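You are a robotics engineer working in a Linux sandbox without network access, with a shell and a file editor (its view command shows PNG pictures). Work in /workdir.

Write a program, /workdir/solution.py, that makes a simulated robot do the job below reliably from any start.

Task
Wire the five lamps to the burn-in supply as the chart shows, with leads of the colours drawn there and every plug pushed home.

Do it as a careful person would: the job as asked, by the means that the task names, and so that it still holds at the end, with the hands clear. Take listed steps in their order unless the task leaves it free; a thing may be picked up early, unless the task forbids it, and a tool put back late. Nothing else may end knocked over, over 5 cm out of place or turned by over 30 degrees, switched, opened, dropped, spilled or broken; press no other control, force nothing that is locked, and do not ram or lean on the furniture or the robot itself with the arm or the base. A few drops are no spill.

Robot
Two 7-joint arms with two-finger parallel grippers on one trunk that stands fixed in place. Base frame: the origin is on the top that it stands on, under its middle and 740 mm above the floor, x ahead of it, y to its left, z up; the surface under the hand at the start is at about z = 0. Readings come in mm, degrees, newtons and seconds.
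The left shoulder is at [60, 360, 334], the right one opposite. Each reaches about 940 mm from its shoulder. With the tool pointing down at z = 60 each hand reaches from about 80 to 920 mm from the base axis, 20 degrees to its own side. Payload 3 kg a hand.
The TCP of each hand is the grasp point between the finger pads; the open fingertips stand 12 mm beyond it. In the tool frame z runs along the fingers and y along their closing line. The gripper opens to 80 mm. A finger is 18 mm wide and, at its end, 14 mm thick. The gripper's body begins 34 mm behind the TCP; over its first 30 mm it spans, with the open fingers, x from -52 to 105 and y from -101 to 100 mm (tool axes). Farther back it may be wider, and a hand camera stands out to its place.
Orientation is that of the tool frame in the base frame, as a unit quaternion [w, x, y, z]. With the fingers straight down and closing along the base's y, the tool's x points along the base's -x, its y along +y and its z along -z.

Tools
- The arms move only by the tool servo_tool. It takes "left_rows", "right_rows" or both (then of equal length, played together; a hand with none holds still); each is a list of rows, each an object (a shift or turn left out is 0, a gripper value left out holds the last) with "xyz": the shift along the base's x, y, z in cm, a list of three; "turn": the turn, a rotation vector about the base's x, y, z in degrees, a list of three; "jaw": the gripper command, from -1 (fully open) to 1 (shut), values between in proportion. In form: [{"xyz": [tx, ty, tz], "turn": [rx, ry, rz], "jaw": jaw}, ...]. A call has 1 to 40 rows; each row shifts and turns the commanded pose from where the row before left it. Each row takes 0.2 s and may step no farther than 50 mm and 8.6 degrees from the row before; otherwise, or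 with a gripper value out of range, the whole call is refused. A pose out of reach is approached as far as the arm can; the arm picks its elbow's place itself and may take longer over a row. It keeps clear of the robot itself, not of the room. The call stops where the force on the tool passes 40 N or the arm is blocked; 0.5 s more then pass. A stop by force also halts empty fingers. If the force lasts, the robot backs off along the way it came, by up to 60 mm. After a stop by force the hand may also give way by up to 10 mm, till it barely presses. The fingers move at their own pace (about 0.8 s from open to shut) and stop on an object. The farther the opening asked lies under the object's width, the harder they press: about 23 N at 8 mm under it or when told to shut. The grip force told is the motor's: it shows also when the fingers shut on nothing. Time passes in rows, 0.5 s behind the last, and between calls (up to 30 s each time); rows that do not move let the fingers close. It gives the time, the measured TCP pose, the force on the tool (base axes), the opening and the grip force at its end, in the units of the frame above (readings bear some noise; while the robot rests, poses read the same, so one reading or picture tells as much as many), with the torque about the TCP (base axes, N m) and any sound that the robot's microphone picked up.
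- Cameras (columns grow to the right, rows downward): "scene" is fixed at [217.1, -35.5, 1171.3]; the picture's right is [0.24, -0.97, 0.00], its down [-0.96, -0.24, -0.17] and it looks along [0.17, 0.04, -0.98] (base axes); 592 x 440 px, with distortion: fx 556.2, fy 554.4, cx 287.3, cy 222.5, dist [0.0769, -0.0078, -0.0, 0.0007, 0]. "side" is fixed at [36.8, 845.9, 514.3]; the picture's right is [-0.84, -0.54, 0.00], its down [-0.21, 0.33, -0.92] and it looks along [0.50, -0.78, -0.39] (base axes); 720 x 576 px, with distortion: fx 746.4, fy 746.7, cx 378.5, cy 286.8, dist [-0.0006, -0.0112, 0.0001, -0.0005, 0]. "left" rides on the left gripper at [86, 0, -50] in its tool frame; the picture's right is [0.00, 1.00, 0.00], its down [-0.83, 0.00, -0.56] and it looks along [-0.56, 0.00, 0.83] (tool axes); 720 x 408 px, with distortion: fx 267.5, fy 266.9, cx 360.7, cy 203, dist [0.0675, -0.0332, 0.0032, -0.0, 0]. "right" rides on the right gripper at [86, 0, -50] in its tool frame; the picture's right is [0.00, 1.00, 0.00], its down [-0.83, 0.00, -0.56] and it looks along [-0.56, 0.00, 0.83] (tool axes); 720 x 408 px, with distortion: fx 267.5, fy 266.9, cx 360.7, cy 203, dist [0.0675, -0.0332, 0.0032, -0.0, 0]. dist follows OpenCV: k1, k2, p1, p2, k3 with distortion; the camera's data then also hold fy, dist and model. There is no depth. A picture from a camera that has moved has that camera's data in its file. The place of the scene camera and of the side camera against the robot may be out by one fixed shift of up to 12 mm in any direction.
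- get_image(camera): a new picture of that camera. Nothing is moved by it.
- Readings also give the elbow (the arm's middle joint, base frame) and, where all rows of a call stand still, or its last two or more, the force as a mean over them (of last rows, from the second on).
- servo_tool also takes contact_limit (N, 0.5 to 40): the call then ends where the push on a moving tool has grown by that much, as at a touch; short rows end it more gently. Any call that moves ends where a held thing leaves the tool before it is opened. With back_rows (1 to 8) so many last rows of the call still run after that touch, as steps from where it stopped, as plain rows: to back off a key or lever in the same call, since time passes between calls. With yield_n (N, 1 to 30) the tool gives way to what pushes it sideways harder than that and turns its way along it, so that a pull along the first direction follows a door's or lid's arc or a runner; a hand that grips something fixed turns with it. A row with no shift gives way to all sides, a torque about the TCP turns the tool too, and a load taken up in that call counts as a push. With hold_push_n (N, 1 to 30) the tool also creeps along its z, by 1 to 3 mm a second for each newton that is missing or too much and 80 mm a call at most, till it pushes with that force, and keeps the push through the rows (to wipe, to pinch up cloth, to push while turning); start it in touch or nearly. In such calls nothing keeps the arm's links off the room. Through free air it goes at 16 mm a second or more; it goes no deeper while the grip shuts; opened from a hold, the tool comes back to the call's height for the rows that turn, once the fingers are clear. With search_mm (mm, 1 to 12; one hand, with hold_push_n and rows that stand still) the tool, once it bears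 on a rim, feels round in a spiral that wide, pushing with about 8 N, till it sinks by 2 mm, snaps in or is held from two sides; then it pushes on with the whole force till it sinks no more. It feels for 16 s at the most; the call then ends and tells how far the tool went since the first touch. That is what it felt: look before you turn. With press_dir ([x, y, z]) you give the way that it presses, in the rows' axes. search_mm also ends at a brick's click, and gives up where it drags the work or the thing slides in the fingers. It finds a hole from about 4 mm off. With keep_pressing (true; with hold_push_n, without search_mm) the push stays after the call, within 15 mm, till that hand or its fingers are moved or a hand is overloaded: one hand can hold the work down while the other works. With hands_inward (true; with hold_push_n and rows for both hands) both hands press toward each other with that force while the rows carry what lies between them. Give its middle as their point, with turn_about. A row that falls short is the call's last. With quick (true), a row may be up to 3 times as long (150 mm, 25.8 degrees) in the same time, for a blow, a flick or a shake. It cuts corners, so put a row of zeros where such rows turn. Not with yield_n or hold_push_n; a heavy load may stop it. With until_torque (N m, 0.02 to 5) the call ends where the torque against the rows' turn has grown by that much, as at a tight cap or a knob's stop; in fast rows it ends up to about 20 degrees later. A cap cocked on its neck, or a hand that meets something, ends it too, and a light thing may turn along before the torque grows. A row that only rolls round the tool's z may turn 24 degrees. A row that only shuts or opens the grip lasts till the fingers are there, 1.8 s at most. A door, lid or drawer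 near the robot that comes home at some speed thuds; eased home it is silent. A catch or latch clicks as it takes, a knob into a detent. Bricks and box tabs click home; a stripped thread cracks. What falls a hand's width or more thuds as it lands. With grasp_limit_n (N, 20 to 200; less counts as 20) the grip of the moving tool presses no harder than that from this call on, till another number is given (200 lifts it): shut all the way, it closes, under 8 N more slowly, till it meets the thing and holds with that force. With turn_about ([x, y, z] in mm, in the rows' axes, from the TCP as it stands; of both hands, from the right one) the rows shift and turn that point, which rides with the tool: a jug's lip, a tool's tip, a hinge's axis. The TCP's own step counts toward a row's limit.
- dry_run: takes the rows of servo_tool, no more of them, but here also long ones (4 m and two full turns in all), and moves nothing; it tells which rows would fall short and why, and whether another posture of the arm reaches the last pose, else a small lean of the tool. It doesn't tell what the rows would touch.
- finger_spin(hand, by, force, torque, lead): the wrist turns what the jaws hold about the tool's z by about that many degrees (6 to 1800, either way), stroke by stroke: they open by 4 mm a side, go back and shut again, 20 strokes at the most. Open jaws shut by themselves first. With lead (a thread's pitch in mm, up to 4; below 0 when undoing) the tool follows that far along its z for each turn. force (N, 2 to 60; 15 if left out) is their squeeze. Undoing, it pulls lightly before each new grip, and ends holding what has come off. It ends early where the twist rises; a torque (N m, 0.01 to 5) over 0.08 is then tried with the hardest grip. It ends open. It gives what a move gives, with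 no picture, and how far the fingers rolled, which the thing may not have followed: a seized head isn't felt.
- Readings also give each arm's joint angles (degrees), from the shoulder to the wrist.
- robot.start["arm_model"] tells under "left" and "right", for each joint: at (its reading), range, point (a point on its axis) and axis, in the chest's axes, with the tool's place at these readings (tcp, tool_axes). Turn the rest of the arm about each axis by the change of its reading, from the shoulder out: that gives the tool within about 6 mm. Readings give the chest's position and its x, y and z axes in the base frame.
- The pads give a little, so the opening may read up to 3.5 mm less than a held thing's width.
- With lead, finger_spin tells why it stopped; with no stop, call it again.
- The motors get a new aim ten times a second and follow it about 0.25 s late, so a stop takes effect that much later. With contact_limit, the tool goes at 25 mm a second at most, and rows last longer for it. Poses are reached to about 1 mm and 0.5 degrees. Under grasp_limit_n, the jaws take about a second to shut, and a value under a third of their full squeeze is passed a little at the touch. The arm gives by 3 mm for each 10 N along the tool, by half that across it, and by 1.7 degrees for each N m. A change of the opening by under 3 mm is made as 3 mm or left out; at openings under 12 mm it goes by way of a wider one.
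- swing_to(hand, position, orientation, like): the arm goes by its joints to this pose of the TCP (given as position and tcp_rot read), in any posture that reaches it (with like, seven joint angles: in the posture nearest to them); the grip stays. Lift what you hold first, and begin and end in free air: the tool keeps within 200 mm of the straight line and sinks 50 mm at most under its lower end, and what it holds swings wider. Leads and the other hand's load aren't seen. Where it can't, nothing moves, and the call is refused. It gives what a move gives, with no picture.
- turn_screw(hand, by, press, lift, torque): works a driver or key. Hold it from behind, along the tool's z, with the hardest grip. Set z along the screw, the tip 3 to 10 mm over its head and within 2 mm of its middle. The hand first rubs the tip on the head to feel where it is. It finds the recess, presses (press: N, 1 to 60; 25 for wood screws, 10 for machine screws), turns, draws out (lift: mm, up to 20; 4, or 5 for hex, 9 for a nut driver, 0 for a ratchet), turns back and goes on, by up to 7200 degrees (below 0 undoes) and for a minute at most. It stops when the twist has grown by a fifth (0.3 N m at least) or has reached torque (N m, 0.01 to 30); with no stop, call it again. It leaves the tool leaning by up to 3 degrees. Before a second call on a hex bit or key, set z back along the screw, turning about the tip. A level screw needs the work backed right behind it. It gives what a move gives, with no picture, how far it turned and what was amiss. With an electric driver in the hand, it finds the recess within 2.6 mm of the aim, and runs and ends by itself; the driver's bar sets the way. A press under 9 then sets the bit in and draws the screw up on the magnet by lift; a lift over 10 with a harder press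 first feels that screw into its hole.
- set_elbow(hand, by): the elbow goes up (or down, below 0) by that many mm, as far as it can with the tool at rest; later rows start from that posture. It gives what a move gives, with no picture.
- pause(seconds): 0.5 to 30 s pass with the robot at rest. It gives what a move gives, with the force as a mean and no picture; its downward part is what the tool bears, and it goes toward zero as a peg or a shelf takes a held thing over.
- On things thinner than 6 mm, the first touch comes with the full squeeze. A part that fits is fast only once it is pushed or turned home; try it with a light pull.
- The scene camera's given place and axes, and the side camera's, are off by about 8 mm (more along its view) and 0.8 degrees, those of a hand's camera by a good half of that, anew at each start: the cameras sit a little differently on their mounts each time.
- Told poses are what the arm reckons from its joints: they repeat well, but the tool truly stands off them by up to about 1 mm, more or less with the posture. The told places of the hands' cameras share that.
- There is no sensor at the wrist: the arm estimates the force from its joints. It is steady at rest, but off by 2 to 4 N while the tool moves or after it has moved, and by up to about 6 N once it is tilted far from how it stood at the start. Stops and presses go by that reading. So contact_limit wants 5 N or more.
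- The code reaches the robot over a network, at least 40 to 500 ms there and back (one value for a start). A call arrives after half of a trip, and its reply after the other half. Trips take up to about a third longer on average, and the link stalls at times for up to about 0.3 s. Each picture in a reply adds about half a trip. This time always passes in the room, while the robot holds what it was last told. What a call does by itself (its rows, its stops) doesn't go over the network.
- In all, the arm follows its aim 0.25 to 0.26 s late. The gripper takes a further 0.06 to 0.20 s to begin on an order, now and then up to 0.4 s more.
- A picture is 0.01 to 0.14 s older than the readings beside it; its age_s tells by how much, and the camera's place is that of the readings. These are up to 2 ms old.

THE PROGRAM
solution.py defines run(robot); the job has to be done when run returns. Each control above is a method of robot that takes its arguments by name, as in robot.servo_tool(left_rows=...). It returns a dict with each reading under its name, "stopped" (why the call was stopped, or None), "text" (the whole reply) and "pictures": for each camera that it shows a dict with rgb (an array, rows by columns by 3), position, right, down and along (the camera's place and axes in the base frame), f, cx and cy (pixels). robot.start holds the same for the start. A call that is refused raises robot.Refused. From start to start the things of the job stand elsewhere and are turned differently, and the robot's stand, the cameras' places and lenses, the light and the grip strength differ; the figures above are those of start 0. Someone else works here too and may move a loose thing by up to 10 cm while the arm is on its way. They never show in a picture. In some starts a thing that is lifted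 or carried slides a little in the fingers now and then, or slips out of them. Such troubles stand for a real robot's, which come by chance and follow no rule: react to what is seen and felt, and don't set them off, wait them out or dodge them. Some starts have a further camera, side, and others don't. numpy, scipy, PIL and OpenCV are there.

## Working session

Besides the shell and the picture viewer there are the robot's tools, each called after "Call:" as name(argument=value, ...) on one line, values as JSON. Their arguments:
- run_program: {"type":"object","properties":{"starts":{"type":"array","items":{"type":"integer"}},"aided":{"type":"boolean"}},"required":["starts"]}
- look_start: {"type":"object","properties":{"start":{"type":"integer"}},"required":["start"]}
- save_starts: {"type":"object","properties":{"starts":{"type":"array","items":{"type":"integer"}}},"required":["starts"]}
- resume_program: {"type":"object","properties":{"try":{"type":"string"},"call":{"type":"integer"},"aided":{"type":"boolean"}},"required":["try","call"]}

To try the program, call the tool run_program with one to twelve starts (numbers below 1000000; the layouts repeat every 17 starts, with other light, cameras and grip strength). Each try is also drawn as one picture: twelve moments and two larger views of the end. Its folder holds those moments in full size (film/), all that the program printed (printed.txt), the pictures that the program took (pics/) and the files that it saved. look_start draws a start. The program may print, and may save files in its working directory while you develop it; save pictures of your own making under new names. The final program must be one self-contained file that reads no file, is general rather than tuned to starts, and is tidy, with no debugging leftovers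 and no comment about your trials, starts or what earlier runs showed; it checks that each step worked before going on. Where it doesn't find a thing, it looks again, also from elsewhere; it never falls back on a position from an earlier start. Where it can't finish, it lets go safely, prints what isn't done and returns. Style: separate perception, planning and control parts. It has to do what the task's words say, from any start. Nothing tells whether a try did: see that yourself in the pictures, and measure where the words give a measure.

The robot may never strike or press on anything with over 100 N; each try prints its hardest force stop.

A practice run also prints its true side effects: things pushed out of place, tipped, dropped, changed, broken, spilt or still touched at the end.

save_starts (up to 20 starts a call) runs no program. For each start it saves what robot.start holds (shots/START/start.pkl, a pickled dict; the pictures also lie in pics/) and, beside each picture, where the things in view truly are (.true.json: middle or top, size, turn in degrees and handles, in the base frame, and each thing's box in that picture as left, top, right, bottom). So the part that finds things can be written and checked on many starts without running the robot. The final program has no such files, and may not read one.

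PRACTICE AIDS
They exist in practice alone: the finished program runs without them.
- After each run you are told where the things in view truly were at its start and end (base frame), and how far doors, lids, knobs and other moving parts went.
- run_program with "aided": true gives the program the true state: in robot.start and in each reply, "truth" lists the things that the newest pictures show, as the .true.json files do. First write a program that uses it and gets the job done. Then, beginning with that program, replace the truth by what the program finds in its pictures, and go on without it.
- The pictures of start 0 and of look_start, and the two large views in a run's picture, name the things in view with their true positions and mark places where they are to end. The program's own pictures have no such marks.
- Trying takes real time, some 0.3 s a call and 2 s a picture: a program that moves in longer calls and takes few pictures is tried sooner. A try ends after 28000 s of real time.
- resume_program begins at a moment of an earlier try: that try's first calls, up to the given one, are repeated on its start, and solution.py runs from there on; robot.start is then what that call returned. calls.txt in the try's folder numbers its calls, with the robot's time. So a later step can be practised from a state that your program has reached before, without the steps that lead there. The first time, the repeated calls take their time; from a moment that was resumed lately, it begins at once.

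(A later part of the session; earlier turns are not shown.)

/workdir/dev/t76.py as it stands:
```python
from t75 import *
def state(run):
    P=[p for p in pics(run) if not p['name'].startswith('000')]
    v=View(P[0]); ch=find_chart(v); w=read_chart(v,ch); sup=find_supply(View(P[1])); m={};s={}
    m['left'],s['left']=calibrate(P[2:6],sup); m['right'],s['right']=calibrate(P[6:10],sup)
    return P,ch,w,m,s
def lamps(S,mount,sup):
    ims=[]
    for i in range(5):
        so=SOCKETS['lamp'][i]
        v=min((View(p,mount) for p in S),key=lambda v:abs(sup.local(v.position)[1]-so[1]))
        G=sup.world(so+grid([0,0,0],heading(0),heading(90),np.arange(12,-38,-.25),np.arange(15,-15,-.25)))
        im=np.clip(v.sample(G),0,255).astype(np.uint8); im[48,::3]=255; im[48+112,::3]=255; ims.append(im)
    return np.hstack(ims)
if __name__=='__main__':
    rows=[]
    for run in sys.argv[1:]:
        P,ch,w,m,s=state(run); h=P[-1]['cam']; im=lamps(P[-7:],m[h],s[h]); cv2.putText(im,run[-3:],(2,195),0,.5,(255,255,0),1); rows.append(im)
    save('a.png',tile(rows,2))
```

Call:
run_program(starts=[357,358,359,360,361,362,363,364,365,366,367,368])

```text
start 357: the program ran to its end; ended at 1174 s after 365 calls; force stops 0; side effects: none; picture: runs/066_start357/film.png
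truly, at the start (base frame, mm): red lead middle [230.0, 157.0, 3.0]; red plug middle [345.0, 193.0, 7.0], turned -83.0 degrees; red plug middle [350.0, 149.0, 7.0], turned -83.0 degrees; blue lead middle [259.0, 241.0, 3.0]; blue plug middle [354.0, 315.0, 7.0], turned -62.0 degrees; blue plug middle [374.0, 276.0, 7.0], turned -62.0 degrees; green lead middle [352.0, -315.0, 3.0]; green plug middle [469.0, -289.0, 7.0], turned -88.0 degrees; green plug middle [470.0, -333.0, 7.0], turned -88.0 degrees; black lead middle [357.0, 345.0, 3.0]; black plug middle [458.0, 375.0, 7.0], turned -61.0 degrees; black plug middle [479.0, 336.0, 7.0], turned -61.0 degrees; orange lead middle [349.0, -501.0, 3.0]; orange plug middle [433.0, -415.0, 7.0], turned -55.0 degrees; orange plug middle [458.0, -451.0, 7.0], turned -55.0 degrees; wiring chart middle [676.0, 331.0, 133.0], turned -82.0 degrees
truly, at the end (base frame, mm): red lead middle [314.0, 20.0, 38.0]; red plug middle [366.0, 80.0, 40.0], turned -90.0 degrees; red plug middle [446.0, 15.0, 98.0], turned 88.0 degrees; blue lead middle [312.0, 81.0, 39.0]; blue plug middle [446.0, 80.0, 98.0], turned 100.0 degrees; blue plug middle [366.0, 15.0, 40.0], turned -90.0 degrees; green lead middle [316.0, -147.0, 33.0]; green plug middle [446.0, -180.0, 98.0], turned 90.0 degrees; green plug middle [366.0, -50.0, 40.0], turned -90.0 degrees; black lead middle [345.0, -43.0, 49.0]; black plug middle [366.0, -115.0, 40.0], turned -90.0 degrees; black plug middle [446.0, -50.0, 98.0], turned -90.0 degrees; orange lead middle [325.0, -105.0, 55.0]; orange plug middle [446.0, -115.0, 98.0], turned 90.0 degrees; orange plug middle [366.0, -180.0, 40.0], turned -90.0 degrees

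start 358: the program ran to its end; ended at 1299 s after 389 calls; force stops 0; side effects: none; picture: runs/066_start358/film.png
truly, at the start (base frame, mm): red lead middle [338.0, 140.0, 3.0]; red plug middle [441.0, 202.0, 7.0], turned -70.0 degrees; red plug middle [457.0, 160.0, 7.0], turned -70.0 degrees; blue lead middle [284.0, 329.0, 3.0]; blue plug middle [402.0, 310.0, 7.0], turned -110.0 degrees; blue plug middle [387.0, 268.0, 7.0], turned -110.0 degrees; green lead middle [449.0, -272.0, 3.0]; green plug middle [572.0, -262.0, 7.0], turned -109.0 degrees; green plug middle [558.0, -304.0, 7.0], turned -109.0 degrees; black lead middle [310.0, 426.0, 3.0]; black plug middle [430.0, 439.0, 7.0], turned -94.0 degrees; black plug middle [426.0, 395.0, 7.0], turned -94.0 degrees; orange lead middle [311.0, -394.0, 3.0]; orange plug middle [431.0, -395.0, 7.0], turned -101.0 degrees; orange plug middle [423.0, -439.0, 7.0], turned -101.0 degrees; wiring chart middle [670.0, 254.0, 133.0], turned -79.0 degrees
truly, at the end (base frame, mm): red lead middle [324.0, 3.0, 35.0]; red plug middle [446.0, 15.0, 98.0], turned 98.0 degrees; red plug middle [366.0, 80.0, 40.0], turned -90.0 degrees; blue lead middle [315.0, 83.0, 36.0]; blue plug middle [446.0, 80.0, 98.0], turned 98.0 degrees; blue plug middle [366.0, 15.0, 40.0], turned -90.0 degrees; green lead middle [310.0, -146.0, 45.0]; green plug middle [446.0, -180.0, 98.0], turned 90.0 degrees; green plug middle [366.0, -50.0, 40.0], turned -90.0 degrees; black lead middle [324.0, -37.0, 39.0]; black plug middle [366.0, -115.0, 40.0], turned -90.0 degrees; black plug middle [446.0, -50.0, 98.0], turned 86.0 degrees; orange lead middle [337.0, -192.0, 38.0]; orange plug middle [366.0, -180.0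, 40.0], turned -90.0 degrees; orange plug middle [446.0, -115.0, 98.0], turned 90.0 degrees

start 359: the program ran to its end; ended at 1341 s after 414 calls; force stops 0; side effects: none; picture: runs/066_start359/film.png
truly, at the start (base frame, mm): red lead middle [364.0, 205.0, 4.0]; red plug middle [478.0, 152.0, 7.0], turned -126.0 degrees; red plug middle [441.0, 120.0, 7.0], turned -120.0 degrees; blue lead middle [335.0, 246.0, 3.0]; blue plug middle [456.0, 246.0, 7.0], turned -103.0 degrees; blue plug middle [446.0, 203.0, 7.0], turned -102.0 degrees; green lead middle [287.0, -396.0, 3.0]; green plug middle [390.0, -333.0, 7.0], turned -69.0 degrees; green plug middle [405.0, -375.0, 7.0], turned -69.0 degrees; black lead middle [361.0, 330.0, 3.0]; black plug middle [470.0, 379.0, 7.0], turned -76.0 degrees; black plug middle [482.0, 337.0, 7.0], turned -76.0 degrees; orange lead middle [458.0, -387.0, 5.0]; orange plug middle [567.0, -431.0, 7.0], turned -123.0 degrees; orange plug middle [542.0, -467.0, 7.0], turned -124.0 degrees; wiring chart middle [650.0, 360.0, 133.0], turned -85.0 degrees
truly, at the end (base frame, mm): red lead middle [331.0, 23.0, 41.0]; red plug middle [446.0, -35.0, 98.0], turned -90.0 degrees; red plug middle [366.0, 30.0, 40.0], turned 90.0 degrees; blue lead middle [321.0, 41.0, 53.0]; blue plug middle [366.0, -35.0, 40.0], turned -90.0 degrees; blue plug middle [446.0, 30.0, 98.0], turned -90.0 degrees; green lead middle [350.0, -121.0, 49.0]; green plug middle [446.0, -230.0, 98.0], turned 101.0 degrees; green plug middle [366.0, -100.0, 40.0], turned -90.0 degrees; black lead middle [319.0, -90.0, 34.0]; black plug middle [366.0, -165.0, 40.0], turned -90.0 degrees; black plug middle [446.0, -100.0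, 98.0], turned 90.0 degrees; orange lead middle [319.0, -228.0, 41.0]; orange plug middle [366.0, -230.0, 40.0], turned -90.0 degrees; orange plug middle [446.0, -165.0, 98.0], turned -90.0 degrees

start 360: the program ran to its end; ended at 1716 s after 511 calls; force stops 0; side effects: none; picture: runs/066_start360/film.png
truly, at the start (base frame, mm): red lead middle [343.0, 215.0, 3.0]; red plug middle [463.0, 218.0, 7.0], turned -100.0 degrees; red plug middle [456.0, 174.0, 7.0], turned -100.0 degrees; blue lead middle [276.0, 349.0, 4.0]; blue plug middle [390.0, 314.0, 7.0], turned -115.0 degrees; blue plug middle [370.0, 275.0, 7.0], turned -118.0 degrees; green lead middle [296.0, -266.0, 3.0]; green plug middle [415.0, -283.0, 7.0], turned -108.0 degrees; green plug middle [401.0, -324.0, 7.0], turned -108.0 degrees; black lead middle [266.0, 380.0, 6.0]; black plug middle [373.0, 432.0, 7.0], turned -75.0 degrees; black plug middle [389.0, 380.0, 7.0], turned -84.0 degrees; orange lead middle [401.0, -374.0, 3.0]; orange plug middle [521.0, -364.0, 7.0], turned -96.0 degrees; orange plug middle [516.0, -408.0, 7.0], turned -96.0 degrees; wiring chart middle [659.0, 352.0, 133.0], turned -79.0 degrees
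truly, at the end (base frame, mm): red lead middle [361.0, 99.0, 43.0]; red plug middle [366.0, 80.0, 40.0], turned -90.0 degrees; red plug middle [446.0, 15.0, 98.0], turned -90.0 degrees; blue lead middle [315.0, 70.0, 35.0]; blue plug middle [446.0, 80.0, 98.0], turned 90.0 degrees; blue plug middle [366.0, 15.0, 40.0], turned -90.0 degrees; green lead middle [326.0, -83.0, 52.0]; green plug middle [366.0, -50.0, 40.0], turned 90.0 degrees; green plug middle [446.0, -180.0, 98.0], turned 87.0 degrees; black lead middle [317.0, -41.0, 35.0]; black plug middle [366.0, -115.0, 40.0], turned -90.0 degrees; black plug middle [446.0, -50.0, 98.0], turned 90.0 degrees; orange lead middle [337.0, -192.0, 39.0]; orange plug middle [366.0, -180.0, 40.0], turned -90.0 degrees; orange plug middle [446.0, -115.0, 98.0], turned 90.0 degrees

start 361: the program ran to its end; ended at 1462 s after 451 calls; force stops 0; side effects: none; picture: runs/066_start361/film.png
truly, at the start (base frame, mm): red lead middle [217.0, 60.0, 3.0]; red plug middle [327.0, 107.0, 7.0], turned -77.0 degrees; red plug middle [337.0, 64.0, 7.0], turned -77.0 degrees; blue lead middle [410.0, 280.0, 3.0]; blue plug middle [524.0, 318.0, 7.0], turned -82.0 degrees; blue plug middle [530.0, 274.0, 7.0], turned -82.0 degrees; green lead middle [373.0, -334.0, 4.0]; green plug middle [472.0, -268.0, 7.0], turned -60.0 degrees; green plug middle [489.0, -303.0, 7.0], turned -68.0 degrees; black lead middle [398.0, 497.0, 3.0]; black plug middle [510.0, 452.0, 7.0], turned -123.0 degrees; black plug middle [486.0, 415.0, 7.0], turned -123.0 degrees; orange lead middle [318.0, -392.0, 4.0]; orange plug middle [440.0, -396.0, 7.0], turned -99.0 degrees; orange plug middle [427.0, -443.0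, 7.0], turned -105.0 degrees; wiring chart middle [701.0, 306.0, 133.0], turned -86.0 degrees
truly, at the end (base frame, mm): red lead middle [321.0, 0.0, 41.0]; red plug middle [366.0, 80.0, 40.0], turned -94.0 degrees; red plug middle [446.0, 15.0, 98.0], turned -90.0 degrees; blue lead middle [327.0, 78.0, 40.0]; blue plug middle [446.0, 80.0, 98.0], turned 91.0 degrees; blue plug middle [366.0, 15.0, 40.0], turned -90.0 degrees; green lead middle [327.0, -140.0, 53.0]; green plug middle [366.0, -50.0, 40.0], turned -90.0 degrees; green plug middle [446.0, -180.0, 97.0], turned 24.0 degrees; black lead middle [314.0, -39.0, 49.0]; black plug middle [366.0, -115.0, 40.0], turned -90.0 degrees; black plug middle [446.0, -50.0, 98.0], turned 87.0 degrees; orange lead middle [327.0, -101.0, 46.0]; orange plug middle [446.0, -115.0, 97.0], turned 89.0 degrees; orange plug middle [366.0, -180.0, 40.0], turned -91.0 degrees

start 362: the program ran to its end; ended at 1463 s after 395 calls; force stops 0; side effects: none; picture: runs/066_start362/film.png
truly, at the start (base frame, mm): red lead middle [237.0, 158.0, 3.0]; red plug middle [337.0, 224.0, 7.0], turned -67.0 degrees; red plug middle [354.0, 184.0, 7.0], turned -67.0 degrees; blue lead middle [280.0, 302.0, 3.0]; blue plug middle [399.0, 314.0, 7.0], turned -95.0 degrees; blue plug middle [396.0, 270.0, 7.0], turned -95.0 degrees; green lead middle [325.0, -279.0, 3.0]; green plug middle [447.0, -266.0, 7.0], turned -106.0 degrees; green plug middle [435.0, -308.0, 7.0], turned -107.0 degrees; black lead middle [293.0, 432.0, 3.0]; black plug middle [413.0, 443.0, 7.0], turned -95.0 degrees; black plug middle [409.0, 400.0, 7.0], turned -95.0 degrees; orange lead middle [306.0, -379.0, 3.0];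 orange plug middle [426.0, -387.0, 7.0], turned -104.0 degrees; orange plug middle [415.0, -430.0, 7.0], turned -104.0 degrees; wiring chart middle [597.0, 272.0, 133.0], turned -82.0 degrees
truly, at the end (base frame, mm): red lead middle [265.0, 19.0, 36.0]; red plug middle [316.0, 80.0, 40.0], turned -90.0 degrees; red plug middle [396.0, 15.0, 98.0], turned 81.0 degrees; blue lead middle [272.0, 83.0, 37.0]; blue plug middle [396.0, 80.0, 98.0], turned 90.0 degrees; blue plug middle [316.0, 15.0, 40.0], turned -90.0 degrees; green lead middle [270.0, -141.0, 41.0]; green plug middle [396.0, -180.0, 98.0], turned -90.0 degrees; green plug middle [316.0, -50.0, 40.0], turned -90.0 degrees; black lead middle [271.0, -36.0, 45.0]; black plug middle [316.0, -115.0, 40.0], turned -90.0 degrees; black plug middle [396.0, -50.0, 98.0], turned 78.0 degrees; orange lead middle [290.0, -193.0, 39.0]; orange plug middle [316.0, -180.0, 40.0], turned -90.0 degrees; orange plug middle [396.0, -115.0, 98.0], turned 90.0 degrees

start 363: the program ran to its end; ended at 1235 s after 365 calls; force stops 0; side effects: none; picture: runs/066_start363/film.png
truly, at the start (base frame, mm): red lead middle [341.0, 216.0, 3.0]; red plug middle [464.0, 216.0, 7.0], turned -108.0 degrees; red plug middle [450.0, 174.0, 7.0], turned -108.0 degrees; blue lead middle [251.0, 250.0, 3.0]; blue plug middle [371.0, 255.0, 7.0], turned -98.0 degrees; blue plug middle [365.0, 212.0, 7.0], turned -98.0 degrees; green lead middle [306.0, -332.0, 3.0]; green plug middle [416.0, -281.0, 7.0], turned -76.0 degrees; green plug middle [426.0, -324.0, 7.0], turned -76.0 degrees; black lead middle [293.0, 391.0, 3.0]; black plug middle [404.0, 439.0, 7.0], turned -77.0 degrees; black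 plug middle [413.0, 396.0, 7.0], turned -77.0 degrees; orange lead middle [347.0, -446.0, 3.0]; orange plug middle [452.0, -386.0, 7.0], turned -70.0 degrees; orange plug middle [466.0, -427.0, 7.0], turned -70.0 degrees; wiring chart middle [670.0, 373.0, 133.0], turned -95.0 degrees
truly, at the end (base frame, mm): red lead middle [321.0, 21.0, 40.0]; red plug middle [366.0, 80.0, 40.0], turned -90.0 degrees; red plug middle [446.0, 15.0, 98.0], turned 90.0 degrees; blue lead middle [318.0, 91.0, 37.0]; blue plug middle [366.0, 15.0, 40.0], turned -90.0 degrees; blue plug middle [446.0, 80.0, 98.0], turned 90.0 degrees; green lead middle [319.0, -142.0, 49.0]; green plug middle [446.0, -180.0, 98.0], turned 104.0 degrees; green plug middle [366.0, -50.0, 40.0], turned -90.0 degrees; black lead middle [320.0, -40.0, 33.0]; black plug middle [366.0, -115.0, 40.0], turned -90.0 degrees; black plug middle [446.0, -50.0, 98.0], turned 89.0 degrees; orange lead middle [337.0, -192.0, 39.0]; orange plug middle [366.0, -180.0, 40.0], turned -90.0 degrees; orange plug middle [446.0, -115.0, 98.0], turned 90.0 degrees

start 364: the program ran to its end; ended at 1318 s after 415 calls; force stops 0; side effects: none; picture: runs/066_start364/film.png
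truly, at the start (base frame, mm): red lead middle [410.0, 177.0, 3.0]; red plug middle [514.0, 222.0, 7.0], turned -64.0 degrees; red plug middle [533.0, 183.0, 7.0], turned -64.0 degrees; blue lead middle [268.0, 258.0, 3.0]; blue plug middle [382.0, 296.0, 7.0], turned -82.0 degrees; blue plug middle [388.0, 252.0, 7.0], turned -82.0 degrees; green lead middle [349.0, -257.0, 3.0]; green plug middle [469.0, -269.0, 7.0], turned -106.0 degrees; green plug middle [457.0, -311.0, 7.0], turned -106.0 degrees; black lead middle [285.0, 352.0, 3.0]; black plug middle [402.0, 380.0, 7.0], turned -87.0 degrees; black plug middle [404.0, 337.0, 7.0], turned -87.0 degrees; orange lead middle [427.0, -369.0, 3.0]; orange plug middle [537.0, -319.0, 7.0], turned -76.0 degrees; orange plug middle [547.0, -362.0, 7.0], turned -76.0 degrees; wiring chart middle [712.0, 343.0, 133.0], turned -90.0 degrees
truly, at the end (base frame, mm): red lead middle [302.0, 31.0, 38.0]; red plug middle [366.0, 80.0, 40.0], turned -90.0 degrees; red plug middle [446.0, 15.0, 98.0], turned -90.0 degrees; blue lead middle [329.0, 81.0, 39.0]; blue plug middle [446.0, 80.0, 98.0], turned 90.0 degrees; blue plug middle [366.0, 15.0, 40.0], turned -90.0 degrees; green lead middle [308.0, -92.0, 69.0]; green plug middle [446.0, -180.0, 98.0], turned -90.0 degrees; green plug middle [366.0, -50.0, 40.0], turned -90.0 degrees; black lead middle [297.0, -76.0, 51.0]; black plug middle [446.0, -50.0, 98.0], turned -90.0 degrees; black plug middle [366.0, -115.0, 40.0], turned -90.0 degrees; orange lead middle [324.0, -102.0, 55.0]; orange plug middle [446.0, -115.0, 98.0], turned 90.0 degrees; orange plug middle [366.0, -180.0, 40.0], turned -90.0 degrees

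start 365: the program ran to its end; ended at 1450 s after 415 calls; force stops 0; side effects: none; picture: runs/066_start365/film.png
truly, at the start (base frame, mm): red lead middle [228.0, 96.0, 3.0]; red plug middle [306.0, 187.0, 7.0], turned -51.0 degrees; red plug middle [334.0, 153.0, 7.0], turned -51.0 degrees; blue lead middle [297.0, 226.0, 3.0]; blue plug middle [395.0, 296.0, 7.0], turned -65.0 degrees; blue plug middle [413.0, 256.0, 7.0], turned -65.0 degrees; green lead middle [459.0, -267.0, 3.0]; green plug middle [583.0, -268.0, 7.0], turned -122.0 degrees; green plug middle [560.0, -306.0, 7.0], turned -122.0 degrees; black lead middle [263.0, 437.0, 3.0]; black plug middle [380.0, 406.0, 7.0], turned -116.0 degrees; black plug middle [361.0, 366.0, 7.0], turned -116.0 degrees; orange lead middle [323.0, -461.0, 3.0]; orange plug middle [430.0, -407.0, 7.0], turned -74.0 degrees; orange plug middle [443.0, -449.0, 7.0], turned -74.0 degrees; wiring chart middle [689.0, 354.0, 133.0], turned -97.0 degrees
truly, at the end (base frame, mm): red lead middle [311.0, 18.0, 37.0]; red plug middle [446.0, 15.0, 98.0], turned 90.0 degrees; red plug middle [366.0, 80.0, 40.0], turned 90.0 degrees; blue lead middle [327.0, 80.0, 41.0]; blue plug middle [446.0, 80.0, 98.0], turned 90.0 degrees; blue plug middle [366.0, 15.0, 40.0], turned -90.0 degrees; green lead middle [313.0, -144.0, 36.0]; green plug middle [446.0, -180.0, 98.0], turned 90.0 degrees; green plug middle [366.0, -50.0, 40.0], turned -90.0 degrees; black lead middle [319.0, -36.0, 49.0]; black plug middle [366.0, -115.0, 40.0], turned -90.0 degrees; black plug middle [446.0, -50.0, 98.0], turned 89.0 degrees; orange lead middle [351.0, -201.0, 40.0]; orange plug middle [446.0, -115.0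, 98.0], turned 90.0 degrees; orange plug middle [366.0, -180.0, 40.0], turned 90.0 degrees

start 366: the program ran to its end; ended at 1482 s after 446 calls; force stops 0; side effects: none; picture: runs/066_start366/film.png
truly, at the start (base frame, mm): red lead middle [311.0, 131.0, 3.0]; red plug middle [429.0, 106.0, 7.0], turned -112.0 degrees; red plug middle [412.0, 66.0, 7.0], turned -112.0 degrees; blue lead middle [253.0, 204.0, 3.0]; blue plug middle [369.0, 231.0, 7.0], turned -87.0 degrees; blue plug middle [372.0, 188.0, 7.0], turned -90.0 degrees; green lead middle [429.0, -466.0, 3.0]; green plug middle [525.0, -466.0, 7.0], turned -68.0 degrees; green plug middle [542.0, -506.0, 7.0], turned -68.0 degrees; black lead middle [252.0, 275.0, 3.0]; black plug middle [366.0, 314.0, 7.0], turned -82.0 degrees; black plug middle [372.0, 270.0, 7.0], turned -82.0 degrees; orange lead middle [329.0, -526.0, 3.0]; orange plug middle [444.0, -489.0, 7.0], turned -83.0 degrees; orange plug middle [449.0, -533.0, 7.0], turned -83.0 degrees; wiring chart middle [636.0, 228.0, 133.0], turned -81.0 degrees
truly, at the end (base frame, mm): red lead middle [291.0, -5.0, 40.0]; red plug middle [316.0, -20.0, 40.0], turned 90.0 degrees; red plug middle [396.0, -85.0, 98.0], turned 90.0 degrees; blue lead middle [260.0, -22.0, 41.0]; blue plug middle [396.0, -20.0, 98.0], turned 91.0 degrees; blue plug middle [316.0, -85.0, 40.0], turned -90.0 degrees; green lead middle [320.0, -158.0, 65.0]; green plug middle [316.0, -150.0, 40.0], turned -90.0 degrees; green plug middle [396.0, -280.0, 98.0], turned -90.0 degrees; black lead middle [271.0, -140.0, 32.0]; black plug middle [316.0, -215.0, 40.0], turned -90.0 degrees; black plug middle [396.0, -150.0, 98.0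], turned 90.0 degrees; orange lead middle [273.0, -222.0, 44.0]; orange plug middle [396.0, -215.0, 98.0], turned 90.0 degrees; orange plug middle [316.0, -280.0, 40.0], turned 84.0 degrees

start 367: the program ran to its end; ended at 1465 s after 436 calls; force stops 0; side effects: bi orange a on the floor; bi orange b on the floor; picture: runs/066_start367/film.png
truly, at the start (base frame, mm): red lead middle [407.0, 241.0, 3.0]; red plug middle [520.0, 290.0, 7.0], turned -87.0 degrees; red plug middle [522.0, 246.0, 7.0], turned -87.0 degrees; blue lead middle [280.0, 275.0, 4.0]; blue plug middle [387.0, 329.0, 7.0], turned -70.0 degrees; blue plug middle [400.0, 288.0, 7.0], turned -74.0 degrees; green lead middle [463.0, -309.0, 3.0]; green plug middle [582.0, -328.0, 7.0], turned -110.0 degrees; green plug middle [567.0, -370.0, 7.0], turned -110.0 degrees; black lead middle [340.0, 352.0, 3.0]; black plug middle [433.0, 428.0, 7.0], turned -61.0 degrees; black plug middle [455.0, 390.0, 7.0], turned -61.0 degrees; orange lead middle [374.0, -275.0, 4.0]; orange plug middle [491.0, -314.0, 7.0], turned -128.0 degrees; orange plug middle [464.0, -348.0, 7.0], turned -128.0 degrees; wiring chart middle [692.0, 317.0, 133.0], turned -96.0 degrees
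truly, at the end (base frame, mm): red lead middle [338.0, 83.0, 41.0]; red plug middle [446.0, 15.0, 98.0], turned 90.0 degrees; red plug middle [366.0, 80.0, 40.0], turned -90.0 degrees; blue lead middle [324.0, 76.0, 43.0]; blue plug middle [446.0, 80.0, 98.0], turned 90.0 degrees; blue plug middle [366.0, 15.0, 40.0], turned -90.0 degrees; green lead middle [350.0, -71.0, 51.0]; green plug middle [446.0, -180.0, 98.0], turned 143.0 degrees; green plug middle [366.0, -50.0, 40.0], turned -90.0 degrees; black lead middle [372.0, -143.0, 76.0]; black plug middle [366.0, -115.0, 40.0], turned -90.0 degrees; black plug middle [446.0, -50.0, 98.0], turned -115.0 degrees; orange plug middle [98.0, 975.0, -733.0], turned -60.0 degrees
Not done: no way was found to take the remaining leads. Leads not known to be wired: orange

start 368: the program ran to its end; ended at 1567 s after 451 calls; force stops 0; side effects: none; picture: runs/066_start368/film.png
truly, at the start (base frame, mm): red lead middle [257.0, 167.0, 4.0]; red plug middle [360.0, 226.0, 7.0], turned -74.0 degrees; red plug middle [373.0, 184.0, 7.0], turned -74.0 degrees; blue lead middle [168.0, 155.0, 3.0]; blue plug middle [279.0, 199.0, 7.0], turned -79.0 degrees; blue plug middle [288.0, 156.0, 7.0], turned -79.0 degrees; green lead middle [314.0, -265.0, 4.0]; green plug middle [421.0, -290.0, 7.0], turned -123.0 degrees; green plug middle [420.0, -336.0, 7.0], turned -119.0 degrees; black lead middle [355.0, 253.0, 3.0]; black plug middle [448.0, 278.0, 7.0], turned -53.0 degrees; black plug middle [475.0, 243.0, 7.0], turned -53.0 degrees; orange lead middle [372.0, -308.0, 3.0]; orange plug middle [483.0, -355.0, 7.0], turned -124.0 degrees; orange plug middle [458.0, -391.0, 7.0],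 turned -123.0 degrees; wiring chart middle [636.0, 306.0, 133.0], turned -86.0 degrees
truly, at the end (base frame, mm): red lead middle [257.0, 25.0, 37.0]; red plug middle [316.0, 80.0, 40.0], turned -91.0 degrees; red plug middle [396.0, 15.0, 98.0], turned -90.0 degrees; blue lead middle [256.0, 78.0, 40.0]; blue plug middle [396.0, 80.0, 97.0], turned -90.0 degrees; blue plug middle [316.0, 15.0, 40.0], turned -90.0 degrees; green lead middle [270.0, -138.0, 53.0]; green plug middle [316.0, -50.0, 40.0], turned 90.0 degrees; green plug middle [396.0, -180.0, 98.0], turned 90.0 degrees; black lead middle [316.0, -141.0, 69.0]; black plug middle [396.0, -50.0, 98.0], turned 90.0 degrees; black plug middle [316.0, -115.0, 40.0], turned -90.0 degrees; orange lead middle [312.0, -188.0, 63.0]; orange plug middle [316.0, -180.0, 40.0], turned -90.0 degrees; orange plug middle [396.0, -115.0, 98.0], turned 90.0 degrees
```

```bash
cd /workdir/dev; python3 t78.py 066_start367 0 | tail -1; python3 t78.py 066_start367 0,1,2,3,4,5,6,7,8,9,10,11 >/dev/null; ls ../runs/066_start367/pics | grep -c side
```

```text
19 [(0, 27, 1), (1, 56, 1), (2, 86, 1), (3, 112, 1), (4, 138, 1), (5, 168, 1), (6, 179, 1), (7, 205, 1), (8, 235, 1), (9, 262, 0), (10, 270, 1), (11, 289, 0), (12, 297, 0), (13, 329, 0), (14, 337, 1), (15, 371, 0), (16, 379, 1), (17, 414, 0), (18, 422, 0)]
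2
```

View /workdir/v/a.png

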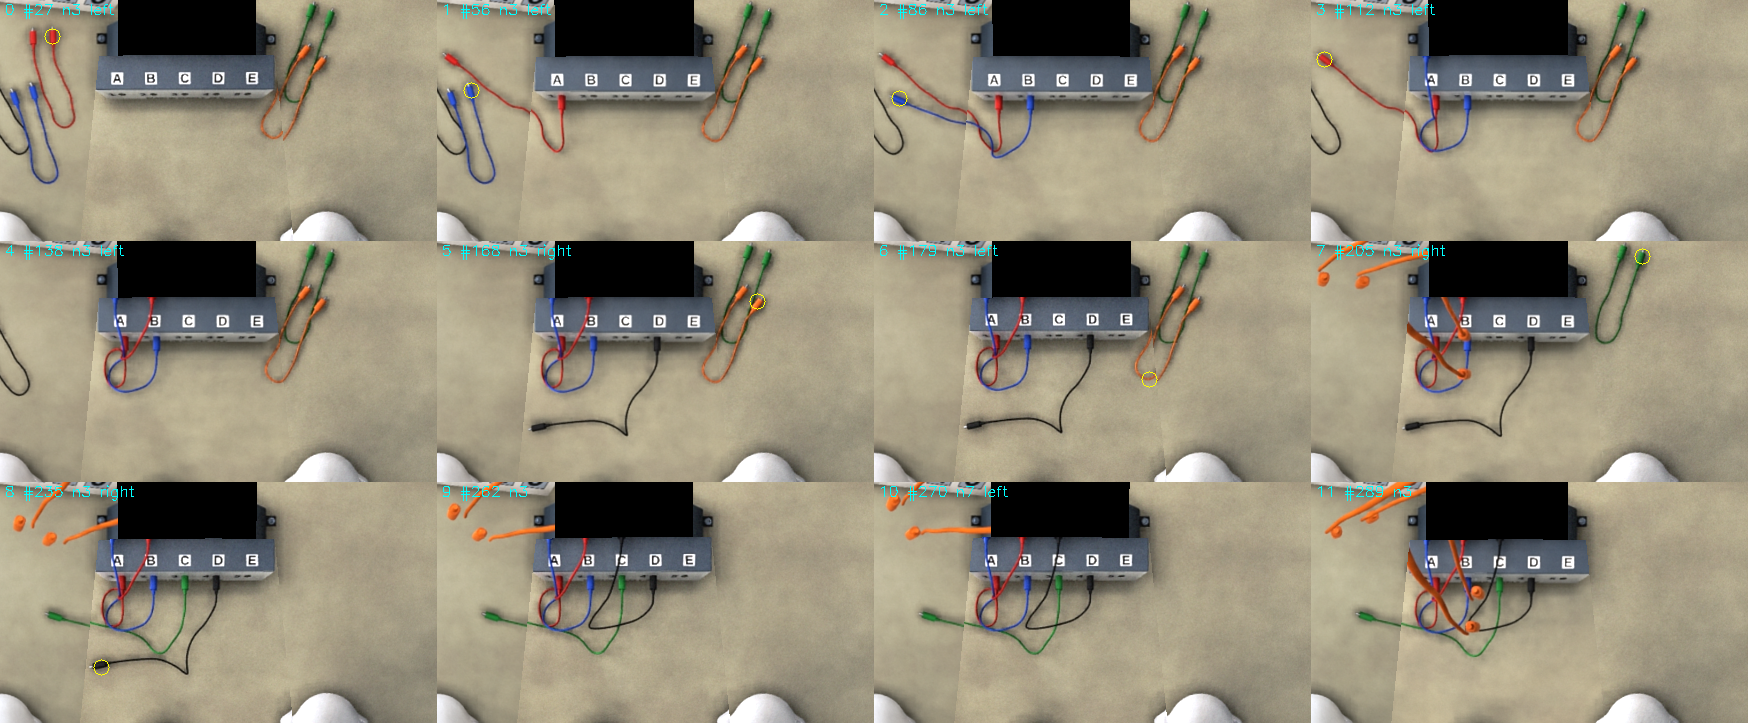

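```bash
cd /workdir; sed -n 170,215p runs/066_start367/calls.txt | cut -c1-260; cat runs/066_start367/printed.txt | head -60
```

```text
170 603.6 s get_image
171 607.8 s swing_to
172 613.2 s servo_tool
173 613.5 s get_image
174 616.0 s swing_to
175 617.8 s dry_run
176 624.0 s servo_tool
177 624.3 s get_image
178 629.7 s servo_tool
179 630.0 s get_image
180 634.1 s servo_tool
181 634.4 s get_image
182 637.0 s swing_to
183 642.0 s servo_tool
184 642.3 s get_image
185 644.9 s swing_to
186 653.4 s dry_run
187 662.3 s servo_tool
188 664.3 s servo_tool
189 664.6 s get_image
190 666.6 s servo_tool
191 668.2 s servo_tool
192 671.2 s servo_tool
193 672.4 s servo_tool
194 674.8 s servo_tool
195 676.0 s dry_run
196 700.3 s servo_tool
197 702.0 s set_elbow
198 715.9 s servo_tool
199 718.1 s servo_tool
200 719.7 s servo_tool
201 721.5 s servo_tool
202 721.7 s dry_run
203 728.9 s servo_tool
204 733.5 s servo_tool
205 733.8 s get_image
206 737.9 s servo_tool
207 738.2 s get_image
208 741.7 s swing_to
209 747.1 s servo_tool
210 747.4 s get_image
211 750.6 s swing_to
212 752.8 s dry_run
213 759.5 s servo_tool
214 759.8 s get_image
215 762.0 s servo_tool
Not done: no way was found to take the remaining leads. Leads not known to be wired: orange
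```

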